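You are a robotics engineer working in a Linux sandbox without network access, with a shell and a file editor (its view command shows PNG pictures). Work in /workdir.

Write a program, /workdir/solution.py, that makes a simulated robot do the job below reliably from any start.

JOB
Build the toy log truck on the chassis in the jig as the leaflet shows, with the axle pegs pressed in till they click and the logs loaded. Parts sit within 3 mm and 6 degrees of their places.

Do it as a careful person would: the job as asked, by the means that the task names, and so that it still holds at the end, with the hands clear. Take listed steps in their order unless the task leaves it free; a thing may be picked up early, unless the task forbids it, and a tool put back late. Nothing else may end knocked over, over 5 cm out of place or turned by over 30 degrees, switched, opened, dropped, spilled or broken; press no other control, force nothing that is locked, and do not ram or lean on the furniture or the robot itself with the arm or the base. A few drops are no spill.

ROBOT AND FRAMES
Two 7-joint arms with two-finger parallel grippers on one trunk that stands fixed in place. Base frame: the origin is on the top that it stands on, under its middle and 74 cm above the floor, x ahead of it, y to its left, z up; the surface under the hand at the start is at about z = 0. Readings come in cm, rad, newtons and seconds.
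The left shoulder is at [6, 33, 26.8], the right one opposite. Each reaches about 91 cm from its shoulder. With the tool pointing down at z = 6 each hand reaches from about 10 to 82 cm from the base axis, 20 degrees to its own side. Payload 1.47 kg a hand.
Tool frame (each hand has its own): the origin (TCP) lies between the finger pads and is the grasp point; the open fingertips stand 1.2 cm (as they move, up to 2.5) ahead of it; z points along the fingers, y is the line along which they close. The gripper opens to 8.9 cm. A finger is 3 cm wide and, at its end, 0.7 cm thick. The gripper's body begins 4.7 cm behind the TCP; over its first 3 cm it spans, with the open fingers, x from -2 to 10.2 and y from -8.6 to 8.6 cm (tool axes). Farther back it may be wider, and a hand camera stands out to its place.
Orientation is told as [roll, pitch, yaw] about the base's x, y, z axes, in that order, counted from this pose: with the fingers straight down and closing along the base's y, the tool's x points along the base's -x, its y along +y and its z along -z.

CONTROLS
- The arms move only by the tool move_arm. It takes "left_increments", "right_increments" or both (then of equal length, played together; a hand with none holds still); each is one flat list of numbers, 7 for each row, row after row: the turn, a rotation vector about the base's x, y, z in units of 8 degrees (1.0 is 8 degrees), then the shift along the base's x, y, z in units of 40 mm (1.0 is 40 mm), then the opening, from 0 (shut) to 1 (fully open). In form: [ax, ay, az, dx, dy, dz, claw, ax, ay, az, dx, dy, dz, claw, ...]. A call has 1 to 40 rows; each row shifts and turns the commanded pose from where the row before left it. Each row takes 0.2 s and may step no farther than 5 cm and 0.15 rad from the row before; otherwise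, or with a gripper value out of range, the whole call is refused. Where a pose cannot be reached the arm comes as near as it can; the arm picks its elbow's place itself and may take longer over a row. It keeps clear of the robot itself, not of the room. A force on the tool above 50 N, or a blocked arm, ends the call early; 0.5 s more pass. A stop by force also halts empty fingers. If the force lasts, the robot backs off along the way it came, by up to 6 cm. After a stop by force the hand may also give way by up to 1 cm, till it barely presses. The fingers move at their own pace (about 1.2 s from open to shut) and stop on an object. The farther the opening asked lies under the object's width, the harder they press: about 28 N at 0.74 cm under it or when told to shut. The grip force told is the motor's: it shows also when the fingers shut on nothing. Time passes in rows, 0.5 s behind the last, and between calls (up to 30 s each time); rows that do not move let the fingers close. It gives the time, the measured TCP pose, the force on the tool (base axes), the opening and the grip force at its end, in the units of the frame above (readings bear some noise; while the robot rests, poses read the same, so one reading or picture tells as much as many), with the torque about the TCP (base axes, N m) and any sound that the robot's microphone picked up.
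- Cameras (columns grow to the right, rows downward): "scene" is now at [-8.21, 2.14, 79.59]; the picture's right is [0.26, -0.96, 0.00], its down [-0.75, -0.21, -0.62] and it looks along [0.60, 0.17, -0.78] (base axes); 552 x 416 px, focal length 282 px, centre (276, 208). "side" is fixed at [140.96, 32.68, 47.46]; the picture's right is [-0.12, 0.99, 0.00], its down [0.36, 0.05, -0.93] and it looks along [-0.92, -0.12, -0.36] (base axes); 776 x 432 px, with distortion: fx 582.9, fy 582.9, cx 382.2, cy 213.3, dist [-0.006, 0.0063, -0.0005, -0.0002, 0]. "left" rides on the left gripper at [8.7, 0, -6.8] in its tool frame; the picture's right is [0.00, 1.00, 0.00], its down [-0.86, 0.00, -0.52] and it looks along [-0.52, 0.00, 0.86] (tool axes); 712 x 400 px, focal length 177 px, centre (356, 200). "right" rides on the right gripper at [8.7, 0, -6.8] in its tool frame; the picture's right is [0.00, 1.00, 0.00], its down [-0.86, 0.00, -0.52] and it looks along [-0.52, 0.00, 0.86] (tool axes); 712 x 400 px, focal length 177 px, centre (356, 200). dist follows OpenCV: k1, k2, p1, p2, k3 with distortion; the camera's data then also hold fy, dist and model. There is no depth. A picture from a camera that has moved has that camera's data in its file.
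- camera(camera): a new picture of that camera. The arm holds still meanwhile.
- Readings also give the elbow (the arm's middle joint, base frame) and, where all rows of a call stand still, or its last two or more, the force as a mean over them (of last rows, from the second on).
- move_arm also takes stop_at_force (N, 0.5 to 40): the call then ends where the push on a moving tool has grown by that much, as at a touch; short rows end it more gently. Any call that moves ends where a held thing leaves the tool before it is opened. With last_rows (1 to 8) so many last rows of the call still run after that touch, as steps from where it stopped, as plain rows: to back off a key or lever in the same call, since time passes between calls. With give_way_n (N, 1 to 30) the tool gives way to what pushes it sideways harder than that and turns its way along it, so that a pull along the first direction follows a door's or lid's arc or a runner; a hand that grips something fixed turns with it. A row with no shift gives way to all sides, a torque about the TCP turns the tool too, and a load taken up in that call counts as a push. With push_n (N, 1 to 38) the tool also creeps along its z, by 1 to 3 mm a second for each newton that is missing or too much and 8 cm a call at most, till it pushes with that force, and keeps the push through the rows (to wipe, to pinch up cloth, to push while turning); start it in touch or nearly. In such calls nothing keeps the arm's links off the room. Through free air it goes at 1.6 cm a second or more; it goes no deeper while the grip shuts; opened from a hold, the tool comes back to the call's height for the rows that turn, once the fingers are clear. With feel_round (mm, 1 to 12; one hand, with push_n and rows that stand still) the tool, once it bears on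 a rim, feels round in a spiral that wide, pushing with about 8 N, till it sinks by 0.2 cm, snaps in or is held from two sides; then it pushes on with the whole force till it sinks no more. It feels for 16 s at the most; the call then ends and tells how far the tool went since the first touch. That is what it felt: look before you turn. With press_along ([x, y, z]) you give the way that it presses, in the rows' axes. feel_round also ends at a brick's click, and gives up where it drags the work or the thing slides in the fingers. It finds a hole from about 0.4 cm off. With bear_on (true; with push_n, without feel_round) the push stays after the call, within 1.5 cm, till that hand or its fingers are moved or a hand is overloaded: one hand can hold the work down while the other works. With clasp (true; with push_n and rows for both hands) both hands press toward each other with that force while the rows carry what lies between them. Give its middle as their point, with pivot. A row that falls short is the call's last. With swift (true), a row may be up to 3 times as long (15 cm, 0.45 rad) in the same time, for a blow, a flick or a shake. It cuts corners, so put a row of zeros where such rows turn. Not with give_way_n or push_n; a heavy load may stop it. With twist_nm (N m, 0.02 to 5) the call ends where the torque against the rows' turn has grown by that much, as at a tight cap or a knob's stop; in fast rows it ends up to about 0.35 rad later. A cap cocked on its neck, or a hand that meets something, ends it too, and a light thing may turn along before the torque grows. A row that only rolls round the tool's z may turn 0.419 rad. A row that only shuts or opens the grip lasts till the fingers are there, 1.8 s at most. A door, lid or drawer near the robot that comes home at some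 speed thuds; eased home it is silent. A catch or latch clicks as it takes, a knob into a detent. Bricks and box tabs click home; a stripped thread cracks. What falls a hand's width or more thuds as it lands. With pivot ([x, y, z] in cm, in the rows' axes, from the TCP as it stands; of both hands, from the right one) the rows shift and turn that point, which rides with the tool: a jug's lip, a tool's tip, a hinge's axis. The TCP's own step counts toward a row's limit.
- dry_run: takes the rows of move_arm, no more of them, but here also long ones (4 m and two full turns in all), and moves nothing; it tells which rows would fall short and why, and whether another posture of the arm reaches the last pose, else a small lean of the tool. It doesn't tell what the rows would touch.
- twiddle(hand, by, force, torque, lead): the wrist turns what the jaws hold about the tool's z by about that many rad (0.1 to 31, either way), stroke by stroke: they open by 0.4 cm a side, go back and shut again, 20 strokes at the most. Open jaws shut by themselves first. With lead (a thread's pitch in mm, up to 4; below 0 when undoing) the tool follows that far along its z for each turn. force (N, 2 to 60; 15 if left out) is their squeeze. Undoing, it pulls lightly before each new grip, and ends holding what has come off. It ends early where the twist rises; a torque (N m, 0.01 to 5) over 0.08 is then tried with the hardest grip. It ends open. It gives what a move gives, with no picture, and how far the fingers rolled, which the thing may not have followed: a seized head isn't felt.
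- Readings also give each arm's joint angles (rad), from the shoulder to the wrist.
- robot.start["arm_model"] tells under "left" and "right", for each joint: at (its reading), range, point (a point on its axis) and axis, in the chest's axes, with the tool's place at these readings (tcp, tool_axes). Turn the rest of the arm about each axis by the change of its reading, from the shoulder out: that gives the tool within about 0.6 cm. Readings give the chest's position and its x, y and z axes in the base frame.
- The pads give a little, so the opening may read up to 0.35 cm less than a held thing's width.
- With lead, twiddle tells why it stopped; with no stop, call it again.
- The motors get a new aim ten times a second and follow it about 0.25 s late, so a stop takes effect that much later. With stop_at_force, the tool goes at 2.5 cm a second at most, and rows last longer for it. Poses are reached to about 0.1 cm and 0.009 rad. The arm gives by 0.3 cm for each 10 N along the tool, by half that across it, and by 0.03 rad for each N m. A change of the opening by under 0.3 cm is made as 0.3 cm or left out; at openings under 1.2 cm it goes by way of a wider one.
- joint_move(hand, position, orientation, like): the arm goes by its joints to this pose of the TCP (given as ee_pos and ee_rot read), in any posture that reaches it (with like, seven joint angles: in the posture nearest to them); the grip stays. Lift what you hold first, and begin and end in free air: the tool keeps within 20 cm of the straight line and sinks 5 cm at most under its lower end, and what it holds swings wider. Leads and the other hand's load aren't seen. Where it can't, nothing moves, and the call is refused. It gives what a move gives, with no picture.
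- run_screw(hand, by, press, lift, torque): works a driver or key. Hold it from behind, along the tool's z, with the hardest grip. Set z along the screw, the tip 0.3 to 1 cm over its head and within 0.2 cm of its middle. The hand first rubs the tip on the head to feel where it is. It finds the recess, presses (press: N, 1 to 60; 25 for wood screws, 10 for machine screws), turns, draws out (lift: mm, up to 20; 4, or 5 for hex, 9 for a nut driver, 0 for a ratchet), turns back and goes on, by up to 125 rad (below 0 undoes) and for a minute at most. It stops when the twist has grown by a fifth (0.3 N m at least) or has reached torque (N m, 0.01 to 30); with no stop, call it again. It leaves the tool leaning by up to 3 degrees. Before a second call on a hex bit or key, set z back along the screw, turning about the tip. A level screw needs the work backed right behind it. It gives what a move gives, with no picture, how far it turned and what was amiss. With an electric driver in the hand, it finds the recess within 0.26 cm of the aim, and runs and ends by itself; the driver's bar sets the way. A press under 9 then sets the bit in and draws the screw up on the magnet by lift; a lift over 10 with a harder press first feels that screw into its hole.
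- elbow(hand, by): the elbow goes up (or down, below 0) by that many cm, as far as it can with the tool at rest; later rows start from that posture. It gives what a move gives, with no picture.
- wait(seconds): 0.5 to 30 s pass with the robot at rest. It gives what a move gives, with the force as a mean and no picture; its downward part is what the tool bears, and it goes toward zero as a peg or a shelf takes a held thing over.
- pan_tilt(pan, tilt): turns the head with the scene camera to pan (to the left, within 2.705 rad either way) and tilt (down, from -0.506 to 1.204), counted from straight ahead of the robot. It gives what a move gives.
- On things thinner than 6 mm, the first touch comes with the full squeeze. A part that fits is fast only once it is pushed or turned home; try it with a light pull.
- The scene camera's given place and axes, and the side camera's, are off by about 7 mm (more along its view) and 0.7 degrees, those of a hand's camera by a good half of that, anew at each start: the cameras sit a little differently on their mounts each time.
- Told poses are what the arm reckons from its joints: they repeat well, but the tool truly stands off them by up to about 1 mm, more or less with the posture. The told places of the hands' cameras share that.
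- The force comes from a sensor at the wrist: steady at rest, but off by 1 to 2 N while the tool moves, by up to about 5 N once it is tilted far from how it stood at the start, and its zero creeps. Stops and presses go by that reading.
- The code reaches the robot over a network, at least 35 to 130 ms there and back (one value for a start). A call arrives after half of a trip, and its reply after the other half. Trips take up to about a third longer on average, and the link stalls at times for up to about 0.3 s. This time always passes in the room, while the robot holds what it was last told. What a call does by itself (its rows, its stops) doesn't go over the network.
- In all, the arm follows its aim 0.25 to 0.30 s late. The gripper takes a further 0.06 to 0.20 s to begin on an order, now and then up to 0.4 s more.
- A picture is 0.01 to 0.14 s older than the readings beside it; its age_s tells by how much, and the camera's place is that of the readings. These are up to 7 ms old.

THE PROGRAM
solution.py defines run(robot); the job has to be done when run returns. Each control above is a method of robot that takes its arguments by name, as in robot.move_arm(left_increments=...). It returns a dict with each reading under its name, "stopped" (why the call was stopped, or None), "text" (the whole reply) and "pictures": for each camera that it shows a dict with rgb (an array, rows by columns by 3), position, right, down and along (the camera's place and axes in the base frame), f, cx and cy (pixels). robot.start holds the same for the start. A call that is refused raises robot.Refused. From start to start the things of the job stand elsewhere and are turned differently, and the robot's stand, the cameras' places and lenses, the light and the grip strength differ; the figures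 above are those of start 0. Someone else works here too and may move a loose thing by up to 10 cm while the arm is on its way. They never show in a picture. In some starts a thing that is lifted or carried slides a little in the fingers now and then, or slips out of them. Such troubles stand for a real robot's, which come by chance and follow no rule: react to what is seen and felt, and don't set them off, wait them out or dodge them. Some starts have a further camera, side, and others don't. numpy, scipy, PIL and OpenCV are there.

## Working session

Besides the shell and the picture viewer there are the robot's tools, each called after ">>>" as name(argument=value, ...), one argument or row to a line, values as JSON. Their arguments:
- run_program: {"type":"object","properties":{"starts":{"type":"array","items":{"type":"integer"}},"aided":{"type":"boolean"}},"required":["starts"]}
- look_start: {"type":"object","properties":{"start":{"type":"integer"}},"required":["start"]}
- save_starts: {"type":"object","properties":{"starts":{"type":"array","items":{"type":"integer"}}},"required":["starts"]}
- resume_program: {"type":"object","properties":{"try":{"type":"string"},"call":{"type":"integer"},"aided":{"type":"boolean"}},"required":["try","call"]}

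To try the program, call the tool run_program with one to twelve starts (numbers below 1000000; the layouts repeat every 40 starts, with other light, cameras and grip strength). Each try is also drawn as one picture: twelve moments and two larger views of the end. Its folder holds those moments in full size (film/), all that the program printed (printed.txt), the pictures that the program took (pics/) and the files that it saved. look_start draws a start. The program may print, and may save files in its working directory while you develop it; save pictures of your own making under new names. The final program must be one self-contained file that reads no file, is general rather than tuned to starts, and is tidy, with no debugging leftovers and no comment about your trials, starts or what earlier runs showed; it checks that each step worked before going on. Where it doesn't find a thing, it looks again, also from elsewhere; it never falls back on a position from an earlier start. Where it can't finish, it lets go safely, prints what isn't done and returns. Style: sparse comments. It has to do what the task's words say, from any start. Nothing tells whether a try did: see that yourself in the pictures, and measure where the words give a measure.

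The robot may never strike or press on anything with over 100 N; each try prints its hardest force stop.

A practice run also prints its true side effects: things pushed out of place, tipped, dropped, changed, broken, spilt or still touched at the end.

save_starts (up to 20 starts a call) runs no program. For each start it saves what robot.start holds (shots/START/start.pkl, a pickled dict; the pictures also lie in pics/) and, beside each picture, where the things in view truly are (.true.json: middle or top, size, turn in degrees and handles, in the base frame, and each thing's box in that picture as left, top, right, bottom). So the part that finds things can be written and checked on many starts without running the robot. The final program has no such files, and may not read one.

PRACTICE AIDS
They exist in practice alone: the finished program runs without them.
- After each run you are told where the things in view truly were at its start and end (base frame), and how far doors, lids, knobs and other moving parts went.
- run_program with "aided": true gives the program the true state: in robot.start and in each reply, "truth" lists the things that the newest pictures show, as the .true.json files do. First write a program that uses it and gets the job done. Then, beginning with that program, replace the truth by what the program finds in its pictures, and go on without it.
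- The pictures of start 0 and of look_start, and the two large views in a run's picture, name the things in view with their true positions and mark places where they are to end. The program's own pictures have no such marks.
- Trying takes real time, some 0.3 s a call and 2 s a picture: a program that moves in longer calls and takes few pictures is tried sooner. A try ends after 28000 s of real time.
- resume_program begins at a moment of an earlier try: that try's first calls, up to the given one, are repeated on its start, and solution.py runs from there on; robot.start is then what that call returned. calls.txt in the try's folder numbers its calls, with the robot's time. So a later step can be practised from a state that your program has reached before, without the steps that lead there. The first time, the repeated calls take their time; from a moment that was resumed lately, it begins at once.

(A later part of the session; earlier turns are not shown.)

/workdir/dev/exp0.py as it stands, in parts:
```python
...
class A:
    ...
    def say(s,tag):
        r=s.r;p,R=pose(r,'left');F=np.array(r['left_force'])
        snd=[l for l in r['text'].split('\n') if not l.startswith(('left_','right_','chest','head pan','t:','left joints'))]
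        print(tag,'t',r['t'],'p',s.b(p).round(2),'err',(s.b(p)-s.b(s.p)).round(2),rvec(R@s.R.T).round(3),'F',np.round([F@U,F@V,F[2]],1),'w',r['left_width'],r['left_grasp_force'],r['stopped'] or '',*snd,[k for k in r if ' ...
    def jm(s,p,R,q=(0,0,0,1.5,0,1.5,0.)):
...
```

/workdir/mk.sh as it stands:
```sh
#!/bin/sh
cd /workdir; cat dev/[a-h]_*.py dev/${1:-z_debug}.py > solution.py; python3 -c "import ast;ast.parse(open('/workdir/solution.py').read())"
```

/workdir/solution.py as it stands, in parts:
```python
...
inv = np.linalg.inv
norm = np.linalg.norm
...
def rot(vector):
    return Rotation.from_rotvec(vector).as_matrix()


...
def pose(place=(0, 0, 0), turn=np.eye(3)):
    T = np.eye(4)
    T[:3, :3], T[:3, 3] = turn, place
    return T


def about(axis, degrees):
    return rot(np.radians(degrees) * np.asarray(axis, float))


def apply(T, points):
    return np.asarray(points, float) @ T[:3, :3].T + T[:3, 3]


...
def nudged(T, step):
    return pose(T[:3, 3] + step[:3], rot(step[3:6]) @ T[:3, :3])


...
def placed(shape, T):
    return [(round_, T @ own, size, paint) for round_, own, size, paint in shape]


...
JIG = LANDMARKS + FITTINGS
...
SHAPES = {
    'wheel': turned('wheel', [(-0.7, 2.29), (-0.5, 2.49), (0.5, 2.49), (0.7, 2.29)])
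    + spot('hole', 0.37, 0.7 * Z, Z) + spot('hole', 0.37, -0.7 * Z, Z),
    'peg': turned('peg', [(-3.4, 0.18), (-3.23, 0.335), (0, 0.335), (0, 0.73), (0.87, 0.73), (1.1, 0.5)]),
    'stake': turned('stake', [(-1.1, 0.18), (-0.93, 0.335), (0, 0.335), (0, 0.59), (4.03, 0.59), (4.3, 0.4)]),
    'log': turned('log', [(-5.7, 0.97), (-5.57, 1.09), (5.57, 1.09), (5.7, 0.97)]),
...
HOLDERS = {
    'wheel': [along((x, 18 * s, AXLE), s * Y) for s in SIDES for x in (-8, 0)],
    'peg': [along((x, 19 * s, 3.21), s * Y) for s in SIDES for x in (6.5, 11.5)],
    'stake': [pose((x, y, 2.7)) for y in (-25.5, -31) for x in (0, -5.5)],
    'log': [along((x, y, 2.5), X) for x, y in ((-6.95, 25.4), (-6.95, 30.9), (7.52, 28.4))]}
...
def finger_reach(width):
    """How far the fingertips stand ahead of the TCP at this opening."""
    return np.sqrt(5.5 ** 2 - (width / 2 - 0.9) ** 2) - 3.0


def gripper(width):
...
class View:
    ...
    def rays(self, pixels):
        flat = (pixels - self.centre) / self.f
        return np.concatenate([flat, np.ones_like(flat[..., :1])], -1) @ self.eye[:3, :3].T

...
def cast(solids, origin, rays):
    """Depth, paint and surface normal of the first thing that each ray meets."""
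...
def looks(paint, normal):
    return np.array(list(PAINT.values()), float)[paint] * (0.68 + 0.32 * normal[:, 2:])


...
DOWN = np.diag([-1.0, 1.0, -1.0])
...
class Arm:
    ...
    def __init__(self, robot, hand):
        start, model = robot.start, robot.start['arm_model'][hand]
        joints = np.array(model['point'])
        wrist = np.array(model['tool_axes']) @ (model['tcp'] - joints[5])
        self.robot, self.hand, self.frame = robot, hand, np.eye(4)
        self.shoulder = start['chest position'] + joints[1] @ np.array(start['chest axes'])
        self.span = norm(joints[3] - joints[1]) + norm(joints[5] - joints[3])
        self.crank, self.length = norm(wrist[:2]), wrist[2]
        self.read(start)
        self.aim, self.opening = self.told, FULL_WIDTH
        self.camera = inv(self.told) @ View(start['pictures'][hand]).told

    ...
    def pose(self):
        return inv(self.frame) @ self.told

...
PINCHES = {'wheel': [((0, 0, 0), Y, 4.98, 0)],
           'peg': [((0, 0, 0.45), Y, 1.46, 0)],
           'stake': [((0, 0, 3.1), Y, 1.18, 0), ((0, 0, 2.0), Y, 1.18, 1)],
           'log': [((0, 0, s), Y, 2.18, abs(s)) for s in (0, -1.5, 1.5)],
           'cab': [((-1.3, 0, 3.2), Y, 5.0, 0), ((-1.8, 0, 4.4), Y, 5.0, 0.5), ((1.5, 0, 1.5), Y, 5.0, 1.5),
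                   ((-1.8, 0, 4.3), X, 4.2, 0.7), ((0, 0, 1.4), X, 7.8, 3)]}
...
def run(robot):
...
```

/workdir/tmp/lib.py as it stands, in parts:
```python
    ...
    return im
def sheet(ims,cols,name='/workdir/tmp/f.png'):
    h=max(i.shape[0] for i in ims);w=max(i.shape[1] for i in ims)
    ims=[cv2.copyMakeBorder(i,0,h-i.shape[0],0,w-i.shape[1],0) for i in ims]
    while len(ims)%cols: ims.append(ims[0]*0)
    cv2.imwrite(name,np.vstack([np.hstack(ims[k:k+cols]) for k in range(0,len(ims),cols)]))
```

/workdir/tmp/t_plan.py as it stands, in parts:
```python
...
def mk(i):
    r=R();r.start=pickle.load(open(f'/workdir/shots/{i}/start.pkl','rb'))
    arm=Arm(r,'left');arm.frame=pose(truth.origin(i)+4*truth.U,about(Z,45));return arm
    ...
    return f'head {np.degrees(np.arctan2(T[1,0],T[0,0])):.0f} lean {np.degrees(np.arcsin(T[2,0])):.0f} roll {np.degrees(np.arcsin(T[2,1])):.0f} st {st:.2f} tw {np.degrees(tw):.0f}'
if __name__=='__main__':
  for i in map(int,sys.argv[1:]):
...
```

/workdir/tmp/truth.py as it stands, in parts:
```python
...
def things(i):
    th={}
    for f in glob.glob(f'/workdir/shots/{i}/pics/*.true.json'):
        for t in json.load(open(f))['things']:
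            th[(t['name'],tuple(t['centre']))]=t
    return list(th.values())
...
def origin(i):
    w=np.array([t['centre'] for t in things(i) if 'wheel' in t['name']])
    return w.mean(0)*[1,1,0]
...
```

```bash
cd /workdir; cat > tmp/fake.py <<'E'
"""kinematic stand-in robot: python3 tmp/fake.py LAYOUT"""
import sys,os,pickle
sys.path.insert(0,'/workdir/tmp');import truth
import importlib.util
spec=importlib.util.spec_from_file_location('sol','/workdir/solution.py');S=importlib.util.module_from_spec(spec);spec.loader.exec_module(S)
globals().update({k:v for k,v in vars(S).items() if not k.startswith('__')})
NOM=pose((8.64,0,-6.86),Rotation.from_matrix(np.array([[0,-.8557,-.5174],[1,0,0],[0,-.5174,.8557]])).as_matrix())
def cab_pose(i):
    t=[t for t in truth.things(i) if 'cab' in t['name']][0]
    return pose(np.array(t['centre'])-2.9*Z,about(Z,t['yaw']-90)),t
class Fake:
    class Refused(Exception): pass
    def __init__(s,i,hook=None):
        s.start=pickle.load(open(f'/workdir/shots/{i}/start.pkl','rb'));s.hook=hook;s.n=0
        s.J=pose(truth.origin(i)+4*truth.U,about(Z,45));s.t=0
        s.T={h:pose(s.start[h+'_ee_pos'],Rotation.from_euler('xyz',s.start[h+'_ee_rot']).as_matrix()@DOWN) for h in('left','right')}
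        s.w={'left':8.87,'right':8.87};s.held=None;s.f=0
        s.parts=[[k,s.J@T] for k in HOLDERS for T in HOLDERS[k]]+[['cab',cab_pose(i)[0]]]
        s.M=pose((.3,.14,-.5),rot([.006,0,.006]));s.start['truth']=truth.things(i)
    def reply(s,stop=None):
        r={'stopped':stop,'text':'','t':s.t}
        for h,T in s.T.items():
            r.update({h+'_ee_pos':T[:3,3].round(2).tolist(),h+'_ee_rot':Rotation.from_matrix(T[:3,:3]@DOWN).as_euler('xyz').round(3).tolist(),h+'_force':[0,0,0],h+'_width':s.w[h],h+'_grasp_force':28 if s.held else 0})
        return r
    def wait(s,seconds): s.t+=seconds;return s.reply()
    def dry_run(s,**k): return {'text':'fake'}
    def pan_tilt(s,**k): return s.reply()
    def joint_move(s,hand,position,orientation,like=None):
        s.T[hand]=pose(position,Rotation.from_euler('xyz',orientation).as_matrix()@DOWN);s.t+=4;return s.reply()
    def move_arm(s,left_increments=None,right_increments=None,stop_at_force=None):
        h='left' if left_increments else 'right';rows=np.reshape(left_increments or right_increments,(-1,7));s.t+=.65
        assert len(rows)<=40
        for r in rows:
            assert norm(r[3:6])*4<=5 and norm(r[:3])*np.radians(8)<=.15 and 0<=r[6]<=1,r
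            s.t+=max(.2,norm(r[3:6])*4/2.5 if stop_at_force else 0)
            s.T[h]=T=nudged(s.T[h],np.r_[r[3:6]*4,r[:3]*np.radians(8)]);w=r[6]*8.88
            if h!='left': continue
            if abs(w-s.w[h])>.3 and not r[:6].any(): s.t+=1
            if s.held and w>s.w[h]: s.held=None
            if not s.held and w<s.w[h]:
                for p in s.parts:
                    for pt,cl,wd,_ in PINCHES[p[0]]:
                        q=apply(inv(T)@p[1],pt)
                        if not s.held and w<wd<s.w[h]+.01 and abs(q[0])<1.5 and abs(q[1])<.8 and -1<q[2]<finger_reach(wd) and (p[0]!='cab' or abs((p[1][:3,:3]@cl)@T[:3,1])>.8): s.held=(p,inv(T)@p[1]);s.w[h]=wd
            if s.held: s.held[0][1]=T@s.held[1]
            else: s.w[h]=w
            if s.hook:
                stop=s.hook(s)
                if stop: return s.reply(stop)
        return s.reply()
    def camera(s,camera):
        E=s.T[camera]@NOM;pic=dict(position=E[:3,3],right=E[:3,0],down=E[:3,1],along=E[:3,2],f=176.6,cx=356,cy=200,rgb=np.zeros((400,712,3),'u1'))
        v=View(pic,s.M);px=np.stack(np.meshgrid(np.arange(712.),np.arange(400.)),-1).reshape(-1,2)
        sol=placed(JIG,s.J)+placed(gripper(s.w[camera]),s.T[camera])+[x for k,T in s.parts for x in placed(SHAPES[k],T)]
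        d,p,n=cast(sol,v.eye[:3,3],v.rays(px))
        pic['rgb']=cv2.GaussianBlur(looks(p,n).reshape(400,712,3),None,.7).astype('u1')
        return {'pictures':{camera:pic},'stopped':None,'text':''}
if __name__=='__main__':
    os.makedirs('/tmp/fake',exist_ok=True);os.chdir('/tmp/fake');S.run(Fake(int(sys.argv[1])))
E
time python3 tmp/fake.py 3; grep -v push /tmp/fake/notes.txt | cut -c1-200 | head -70
```

```text
[13 26s] jig [54.05 28.6   0.01] [ 0.02  0.   45.01] mount [ 0.3   0.12 -0.52  0.3   0.01  0.34] [np.float64(0.96), np.float64(0.94), np.float64(1.0), np.float64(0.93), np.float64(0.94)] cam [ 8.63  0
[14 26s] TEXT dry_run fake
[14 26s] {'text': 'fake'}
[14 26s] cab [ 11.98 -30.65   1.4 ] [ 11.98 -30.64   1.41] 0.9783236337662006
[16 29s] pick wheel d [-0.01  0.   -0.  ] [ 0.1  0.  -0.2] 1.00 F [0. 0. 0.] w 6.58 true-seen [-0.02  0.01  0.  ] jig [ 0.   -0.    0.01] 1.00
[20 35s] held wheel d [-0.   -0.    0.01] [ 0.   0.  -0.1] 0.97 F [0. 0. 0.] w 4.98  jig [ 0.   -0.    0.01] 0.99
[20 35s] held2 wheel d [-0. -0.  0.] [ 0.  -0.  -0.1] 0.97 F [0. 0. 0.] w 4.98  jig [ 0.   -0.    0.01] 0.99
[22 37s] insert wheel d [-0.    0.   -0.15] [-0. -0. -0.] -0.15 F [0. 0. 0.] w 4.98 
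[25 40s] done wheel d [-0.   -0.01 -0.13] [ 0.6 -0.   0.1] 0.99 F [0. 0. 0.] w 5.78  jig [ 0.   -0.    0.01] 1.00
[27 42s] pick wheel d [-0.   -0.01  0.01] [0.2 0.  0. ] 1.00 F [0. 0. 0.] w 6.58 true-seen [ 0.05  0.01 -0.02] jig [ 0.01  0.01 -0.01] 0.94
[31 49s] held wheel d [ 0.    0.   -0.01] [-0.1 -0.  -0.1] 0.98 F [0. 0. 0.] w 4.98  jig [ 0.   -0.01  0.  ] 1.00
[31 49s] held2 wheel d [ 0.   -0.   -0.01] [-0.1 -0.  -0.1] 0.98 F [0. 0. 0.] w 4.98  jig [ 0.   -0.01  0.  ] 1.00
[33 51s] insert wheel d [-0.   -0.   -0.15] [ 0. -0.  0.] -0.15 F [0. 0. 0.] w 4.98 
[36 54s] done wheel d [-0.01 -0.05 -0.1 ] [ 0.2 -0.   0.2] 0.98 F [0. 0. 0.] w 5.78  jig [ 0. -0.  0.] 1.00
[38 56s] pick peg d [ 0.01  0.03 -0.13] [-0.2  0.  -0.2] 0.99 F [0. 0. 0.] w 3.06 true-seen [ 0.11 -0.02  0.1 ] jig [ 0.    0.03 -0.  ] 1.00
[42 64s] held peg d [ 0.    0.02 -0.08] [-0.4  0.   0.2] 0.98 F [0. 0. 0.] w 1.46  jig [ 0.01 -0.01 -0.  ] 1.00
[42 64s] held2 peg d [ 0.   -0.02 -0.03] [-0.8  0.   0.1] 0.98 F [0. 0. 0.] w 1.46  jig [ 0.01 -0.01 -0.  ] 1.00
[44 67s] insert peg d [ 0. -0. -0.] [-0.  0. -0.] -0.00 F [0. 0. 0.] w 1.46 
[48 71s] out peg d [ 0.01  0.99 -0.01] [0.3 0.  0. ] 1.00 F [0. 0. 0.] w 0.0  jig [ 0.01 -0.01 -0.  ] 1.00
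[74 97s] done peg d [0. 0. 0.] [ 0.  0. -0.] 0.00 F [0. 0. 0.] w 0.0  jig [ 0.01 -0.   -0.  ] 0.99
[76 100s] pick peg d [-0.01  0.07 -0.08] [-0.4  0.  -0.1] 1.00 F [0. 0. 0.] w 3.06 true-seen [ 0.04 -0.07  0.07] jig [ 0.   -0.01  0.01] 0.99
[80 107s] held peg d [-0.    0.15 -0.11] [ 0.5  0.  -0.1] 0.99 F [0. 0. 0.] w 1.46  jig [ 0.   -0.01  0.01] 0.98
[80 107s] held2 peg d [-0.01  0.01  0.  ] [ 0.   0.  -0.2] 0.99 F [0. 0. 0.] w 1.46  jig [ 0.   -0.01  0.01] 0.98
[82 110s] insert peg d [-0.  0. -0.] [-0. -0. -0.] -0.00 F [0. 0. 0.] w 1.46 
[86 114s] out peg d [ 0.  -1.4  0. ] [0. 0. 0.] 0.00 F [0. 0. 0.] w 0.0  jig [ 0.   -0.    0.01] 1.00
[112 140s] done peg d [0. 0. 0.] [0. 0. 0.] 0.00 F [0. 0. 0.] w 0.0  jig [ 0.01 -0.01  0.01] 1.00
[114 143s] pick cab d [-0.02  0.   -0.02] [ 0.2  0.4 -0.3] 1.00 F [0. 0. 0.] w 5.800000000000001 true-seen [0.01 0.01 0.01] jig [-0.    0.01  0.01] 1.00
[119 157s] held cab d [-0.02 -0.01  0.  ] [0.1 0.3 0.4] 0.98 F [0. 0. 0.] w 4.2  jig [0.   0.01 0.01] 1.00
[119 157s] held2 cab d [-0.02  0.   -0.  ] [0.3 0.2 0.3] 0.98 F [0. 0. 0.] w 4.2  jig [0.   0.01 0.01] 1.00
[121 160s] insert cab d [-0.   -0.01 -0.15] [-0. -0.  0.] -0.15 F [0. 0. 0.] w 4.2 
[122 161s] press cab d [-0.   -0.01 -0.45] [-0. -0.  0.] 0.00 F [0. 0. 0.] w 4.2 
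[125 164s] done cab d [ 0.02  0.02 -0.36] [-0.1 -0.   0. ] 0.98 F [0. 0. 0.] w 5.0  jig [ 0. -0.  0.] 1.00
[127 170s] pick stake d [ 0.01 -0.   -0.07] [-0.4 -0.  -0. ] 0.95 F [0. 0. 0.] w 2.7800000000000002 true-seen [0.02 0.01 0.06] jig [0.   0.   0.02] 0.99
[131 177s] held stake d [-0.03  0.04 -0.12] [-0.2 -0.2  0. ] 0.93 F [0. 0. 0.] w 1.18  jig [0.01 0.   0.01] 0.99
[131 177s] held2 stake d [ 0.    0.01 -0.01] [ 0.1  0.1 -0. ] 0.93 F [0. 0. 0.] w 1.18  jig [0.01 0.   0.01] 0.99
[133 180s] insert stake d [ 0.   -0.   -0.15] [ 0.  0. -0.] -0.15 F [0. 0. 0.] w 1.18 
[134 180s] press stake d [ 0.   -0.   -0.45] [ 0.  0. -0.] 0.00 F [0. 0. 0.] w 1.18 
[137 183s] done stake d [ 0.08 -0.04 -0.11] [1.  0.5 0. ] 0.93 F [0. 0. 0.] w 1.98  jig [0.   0.01 0.01] 1.00
[139 186s] pick stake d [-0.01  0.01 -0.03] [ 0.1 -0.1  0. ] 0.95 F [0. 0. 0.] w 2.7800000000000002 true-seen [0.03 0.   0.03] jig [ 0.01 -0.    0.01] 0.99
[143 194s] held stake d [-0.02  0.05 -0.04] [ 0.1 -0.1 -0. ] 0.97 F [0. 0. 0.] w 1.18  jig [ 0.01 -0.    0.  ] 0.99
[143 194s] held2 stake d [-0.    0.01  0.  ] [ 0.1  0.  -0. ] 0.97 F [0. 0. 0.] w 1.18  jig [ 0.01 -0.    0.  ] 0.99
[145 196s] insert stake d [-0.    0.01 -0.15] [ 0. -0.  0.] -0.15 F [0. 0. 0.] w 1.18 
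[146 197s] press stake d [-0.    0.01 -0.45] [ 0. -0.  0.] 0.00 F [0. 0. 0.] w 1.18 
[149 200s] done stake d [ 0.05 -0.09 -0.15] [ 1.2  0.8 -0. ] 0.93 F [0. 0. 0.] w 1.98  jig [0.01 0.   0.  ] 0.98
[151 203s] pick stake d [-0.01  0.   -0.04] [-0.   0.2 -0. ] 0.96 F [0. 0. 0.] w 2.7800000000000002 true-seen [ 0.03 -0.    0.04] jig [0.01 0.   0.01] 1.00
[155 210s] held stake d [-0.01  0.01 -0.04] [ 0.1 -0.1  0. ] 0.91 F [0. 0. 0.] w 1.18  jig [0.01 0.   0.01] 1.00
[155 210s] held2 stake d [-0. -0. -0.] [ 0.1 -0.  -0. ] 0.91 F [0. 0. 0.] w 1.18  jig [0.01 0.   0.01] 1.00
[157 212s] insert stake d [ 0.    0.   -0.15] [-0. -0. -0.] -0.15 F [0. 0. 0.] w 1.18 
[158 213s] press stake d [ 0.    0.   -0.45] [-0. -0. -0.] 0.00 F [0. 0. 0.] w 1.18 
[161 216s] done stake d [ 0.04 -0.03 -0.07] [ 0.9  1.1 -0. ] 0.91 F [0. 0. 0.] w 1.98  jig [0.   0.01 0.01] 1.00
[163 219s] pick stake d [-0.01  0.03 -0.04] [ 0.   0.2 -0. ] 0.94 F [0. 0. 0.] w 2.7800000000000002 true-seen [ 0.02 -0.03  0.04] jig [ 0.   -0.01  0.01] 0.90
[167 226s] held stake d [-0.01  0.04 -0.08] [-0.2 -0.2  0. ] 0.95 F [0. 0. 0.] w 1.18  jig [0.   0.   0.01] 1.00
[167 226s] held2 stake d [ 0.    0.01 -0.  ] [-0.1 -0.1  0. ] 0.95 F [0. 0. 0.] w 1.18  jig [0.   0.   0.01] 1.00
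[169 228s] insert stake d [ 0.01  0.   -0.15] [ 0. -0.  0.] -0.15 F [0. 0. 0.] w 1.18 
[170 229s] press stake d [ 0.01  0.   -0.45] [ 0. -0.  0.] 0.00 F [0. 0. 0.] w 1.18 
[173 232s] done stake d [ 0.02 -0.07 -0.07] [ 0.9  0.6 -0. ] 0.89 F [0. 0. 0.] w 1.98  jig [0. 0. 0.] 0.99
[175 236s] pick log d [ 0.    0.01 -0.08] [ 0.   0.4 -0. ] 1.00 F [0. 0. 0.] w 3.7800000000000002 true-seen [0.06 0.02 0.06] jig [ 0. -0. -0.] 1.00
[179 243s] held log d [0.03 0.01 0.  ] [ 0.  -0.1 -0. ] 0.97 F [0. 0. 0.] w 2.18  jig [0.01 0.01 0.01] 1.00
[179 243s] held2 log d [ 0.03  0.02 -0.  ] [ 0. -0. -0.] 0.96 F [0. 0. 0.] w 2.18  jig [0.01 0.01 0.01] 1.00
[181 245s] insert log d [0.   0.01 0.  ] [ 0.  0. -0.] 0.00 F [0. 0. 0.] w 2.18 
[184 248s] done log d [-0.06  0.    0.26] [0.  0.7 0.1] 0.97 F [0. 0. 0.] w 2.9800000000000004  jig [0.02 0.01 0.  ] 0.99
[186 251s] pick log d [-0.    0.   -0.06] [ 0.  -0.1 -0. ] 1.00 F [0. 0. 0.] w 3.7800000000000002 true-seen [0.06 0.04 0.05] jig [0.   0.01 0.01] 1.00
[190 259s] held log d [ 0.01 -0.   -0.01] [ 0.   0.1 -0. ] 0.95 F [0. 0. 0.] w 2.18  jig [0.01 0.01 0.  ] 1.00
[190 259s] held2 log d [ 0.01 -0.   -0.01] [ 0.   0.1 -0. ] 0.96 F [0. 0. 0.] w 2.18  jig [0.01 0.01 0.  ] 1.00
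[192 260s] insert log d [0. 0. 0.] [-0.  0. -0.] 0.00 F [0. 0. 0.] w 2.18 
[195 263s] done log d [-0.24 -0.22  0.16] [-0.  -1.1  0.9] 0.66 F [0. 0. 0.] w 2.9800000000000004  jig [ 0. -0.  0.] 0.97
[197 266s] pick log d [-0.02  0.01 -0.05] [0.  0.1 0. ] 1.00 F [0. 0. 0.] w 3.7800000000000002 true-seen [ 0.04 -0.02  0.03] jig [ 0.02 -0.    0.  ] 0.99
[201 274s] held log d [0.01 0.01 0.  ] [-0.   0.   0.1] 0.99 F [0. 0. 0.] w 2.18  jig [0.01 0.01 0.01] 0.99
[201 274s] held2 log d [0.   0.01 0.  ] [0.  0.  0.1] 0.99 F [0. 0. 0.] w 2.18  jig [0.01 0.01 0.01] 0.99
[203 276s] insert log d [0. 0. 0.] [ 0. -0.  0.] 0.00 F [0. 0. 0.] w 2.18 
real	0m13.366s
user	0m23.329s
sys	0m0.944s
```

>>> run_program(
  starts=[3,6],
  aided=true,
)

```text
start 3: the program ran to its end; ended at 158 s after 133 calls; force stops 0; side effects: none; picture: runs/006_start3/film.png
truly, at the start (base frame, cm): log truck cab middle [84.2, 15.4, 4.3], turned -51.0 degrees; walnut truck wheel middle [66.8, 15.9, 3.9], turned 45.0 degrees; walnut truck wheel middle [41.3, 41.3, 3.9], turned 45.0 degrees; walnut truck wheel middle [61.1, 10.2, 3.9], turned 45.0 degrees; walnut truck wheel middle [35.7, 35.7, 3.9], turned 45.0 degrees; red stake middle [72.1, 10.6, 4.3], turned 135.0 degrees; red stake middle [68.2, 6.7, 4.3], turned 135.0 degrees; red stake middle [76.0, 6.7, 4.3], turned 135.0 degrees; red stake middle [72.1, 2.8, 4.3], turned 135.0 degrees; oak toy log middle [31.2, 41.7, 2.5], turned 135.0 degrees; oak toy log middle [27.3, 45.6, 2.5], turned 135.0 degrees; oak toy log middle [39.3, 54.0, 2.5], turned 135.0 degrees; headed axle peg middle [74.9, 24.1, 3.2], turned -136.0 degrees; headed axle peg middle [49.6, 49.4, 3.2], turned -135.0 degrees; headed axle peg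 middle [71.3, 20.6, 3.2], turned -136.0 degrees; headed axle peg middle [46.1, 45.9, 3.2], turned -135.0 degrees
truly, at the end (base frame, cm): log truck cab middle [86.1, 13.5, 4.3], turned -49.0 degrees; walnut truck wheel middle [69.1, 13.4, 3.9], turned 46.0 degrees; walnut truck wheel middle [43.3, 38.6, 3.9], turned 46.0 degrees; walnut truck wheel middle [55.2, 18.3, 3.9], turned 46.0 degrees; walnut truck wheel middle [48.1, 25.4, 3.9], turned 98.0 degrees; red stake middle [74.5, 8.2, 4.3], turned 136.0 degrees; red stake middle [70.7, 4.3, 4.3], turned 136.0 degrees; red stake middle [78.4, 4.4, 4.3], turned 136.0 degrees; red stake middle [74.6, 0.5, 4.3], turned 136.0 degrees; oak toy log middle [33.3, 38.9, 2.5], turned 136.0 degrees; oak toy log middle [29.4, 42.8, 2.5], turned 136.0 degrees; oak toy log middle [41.0, 51.2, 2.5], turned 136.0 degrees; headed axle peg middle [76.8, 22.0, 3.2], turned -134.0 degrees; headed axle peg middle [51.2, 47.0, 3.2], turned -131.0 degrees; headed axle peg middle [73.3, 18.5, 3.2], turned -134.0 degrees; headed axle peg middle [48.3, 25.2, 3.6], turned 159.0 degrees
^^^^
  File "solution.py", line 933, in build
    self.put(part, goal, end)
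    ~~~~~~~~^^^^^^^^^^^^^^^^^
  File "solution.py", line 881, in put
    self.travel(shifted(end, (lead + 1.3) * back) @ inv(self.held), rise=Z * (LEAD[kind] % 3.4 + 1.0))
    ~~~~~~~~~~~^^^^^^^^^^^^^^^^^^^^^^^^^^^^^^^^^^^^^^^^^^^^^^^^^^^^^^^^^^^^^^^^^^^^^^^^^^^^^^^^^^^^^^^
  File "solution.py", line 809, in travel
    raise Setback(f'the move was cut short: {arm.stopped}')
<run_path>.Setback: the move was cut short: stopped in row 4 (left hand): the held thing left the tool; the commanded pose is now the measured one

start 6: the program ran to its end; ended at 155 s after 150 calls; force stops 2, the hardest at 53 N; side effects: none; picture: runs/006_start6/film.png
truly, at the start (base frame, cm): log truck cab middle [76.2, 7.2, 4.3], turned 54.0 degrees; walnut truck wheel middle [66.8, 8.8, 3.9], turned 45.0 degrees; walnut truck wheel middle [41.3, 34.2, 3.9], turned 45.0 degrees; walnut truck wheel middle [61.1, 3.1, 3.9], turned 45.0 degrees; walnut truck wheel middle [35.7, 28.6, 3.9], turned 45.0 degrees; red stake middle [72.1, 3.5, 4.3], turned 135.0 degrees; red stake middle [68.2, -0.4, 4.3], turned 135.0 degrees; red stake middle [76.0, -0.4, 4.3], turned 135.0 degrees; red stake middle [72.1, -4.3, 4.3], turned 135.0 degrees; oak toy log middle [31.2, 34.6, 2.5], turned 135.0 degrees; oak toy log middle [27.3, 38.5, 2.5], turned 135.0 degrees; oak toy log middle [39.3, 47.0, 2.5], turned 135.0 degrees; headed axle peg middle [74.9, 17.0, 3.2], turned -136.0 degrees; headed axle peg middle [49.6, 42.3, 3.2], turned -135.0 degrees; headed axle peg middle [71.3, 13.5, 3.2], turned -136.0 degrees; headed axle peg middle [46.1, 38.8, 3.2], turned -135.0 degrees
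truly, at the end (base frame, cm): log truck cab middle [76.2, 7.2, 4.3], turned 54.0 degrees; walnut truck wheel middle [62.1, 23.0, 3.9], turned -135.0 degrees; walnut truck wheel middle [55.6, 29.4, 3.9], turned -135.0 degrees; walnut truck wheel middle [61.1, 3.1, 3.9], turned 45.0 degrees; walnut truck wheel middle [35.7, 28.6, 3.9], turned 45.0 degrees; red stake middle [72.1, 3.5, 4.3], turned 135.0 degrees; red stake middle [68.2, -0.4, 4.3], turned 135.0 degrees; red stake middle [76.0, -0.4, 4.3], turned 135.0 degrees; red stake middle [72.1, -4.3, 4.3], turned 135.0 degrees; oak toy log middle [31.2, 34.6, 2.5], turned 135.0 degrees; oak toy log middle [27.3, 38.5, 2.5], turned 135.0 degrees; oak toy log middle [39.3, 47.0, 2.5], turned 135.0 degrees; headed axle peg middle [74.8, 17.0, 3.2], turned -133.0 degrees; headed axle peg middle [49.6, 42.3, 3.2], turned -134.0 degrees; headed axle peg middle [71.3, 13.5, 3.2], turned -133.0 degrees; headed axle peg middle [50.6, 30.4, 2.0], turned -85.0 degrees
Traceback (most recent call last):
  File "solution.py", line 986, in run
    job.build([STEPS[k] for k in (0,2,4,6,8,9,10,11,12,13,14,15)] if w[:,1].mean()>22 else [STEPS[k] for k in (1,3,5,7)])
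    ~~~~~~~~~^^^^^^^^^^^^^^^^^^^^^^^^^^^^^^^^^^^^^^^^^^^^^^^^^^^^^^^^^^^^^^^^^^^^^^^^^^^^^^^^^^^^^^^^^^^^^^^^^^^^^^^^^^^^
  File "solution.py", line 932, in build
    end = self.take(part, self.release_poses(kind, goal))
  File "solution.py", line 851, in take
    grip, width, start, end = self.plan(part, options)
    ^^^^^^^^^^^^^^^^^^^^^^^
TypeError: cannot unpack non-iterable NoneType object
```

```bash
ls /workdir/runs
```

```text
003_start10
004_start3
005_start9
006_start3
006_start6
```

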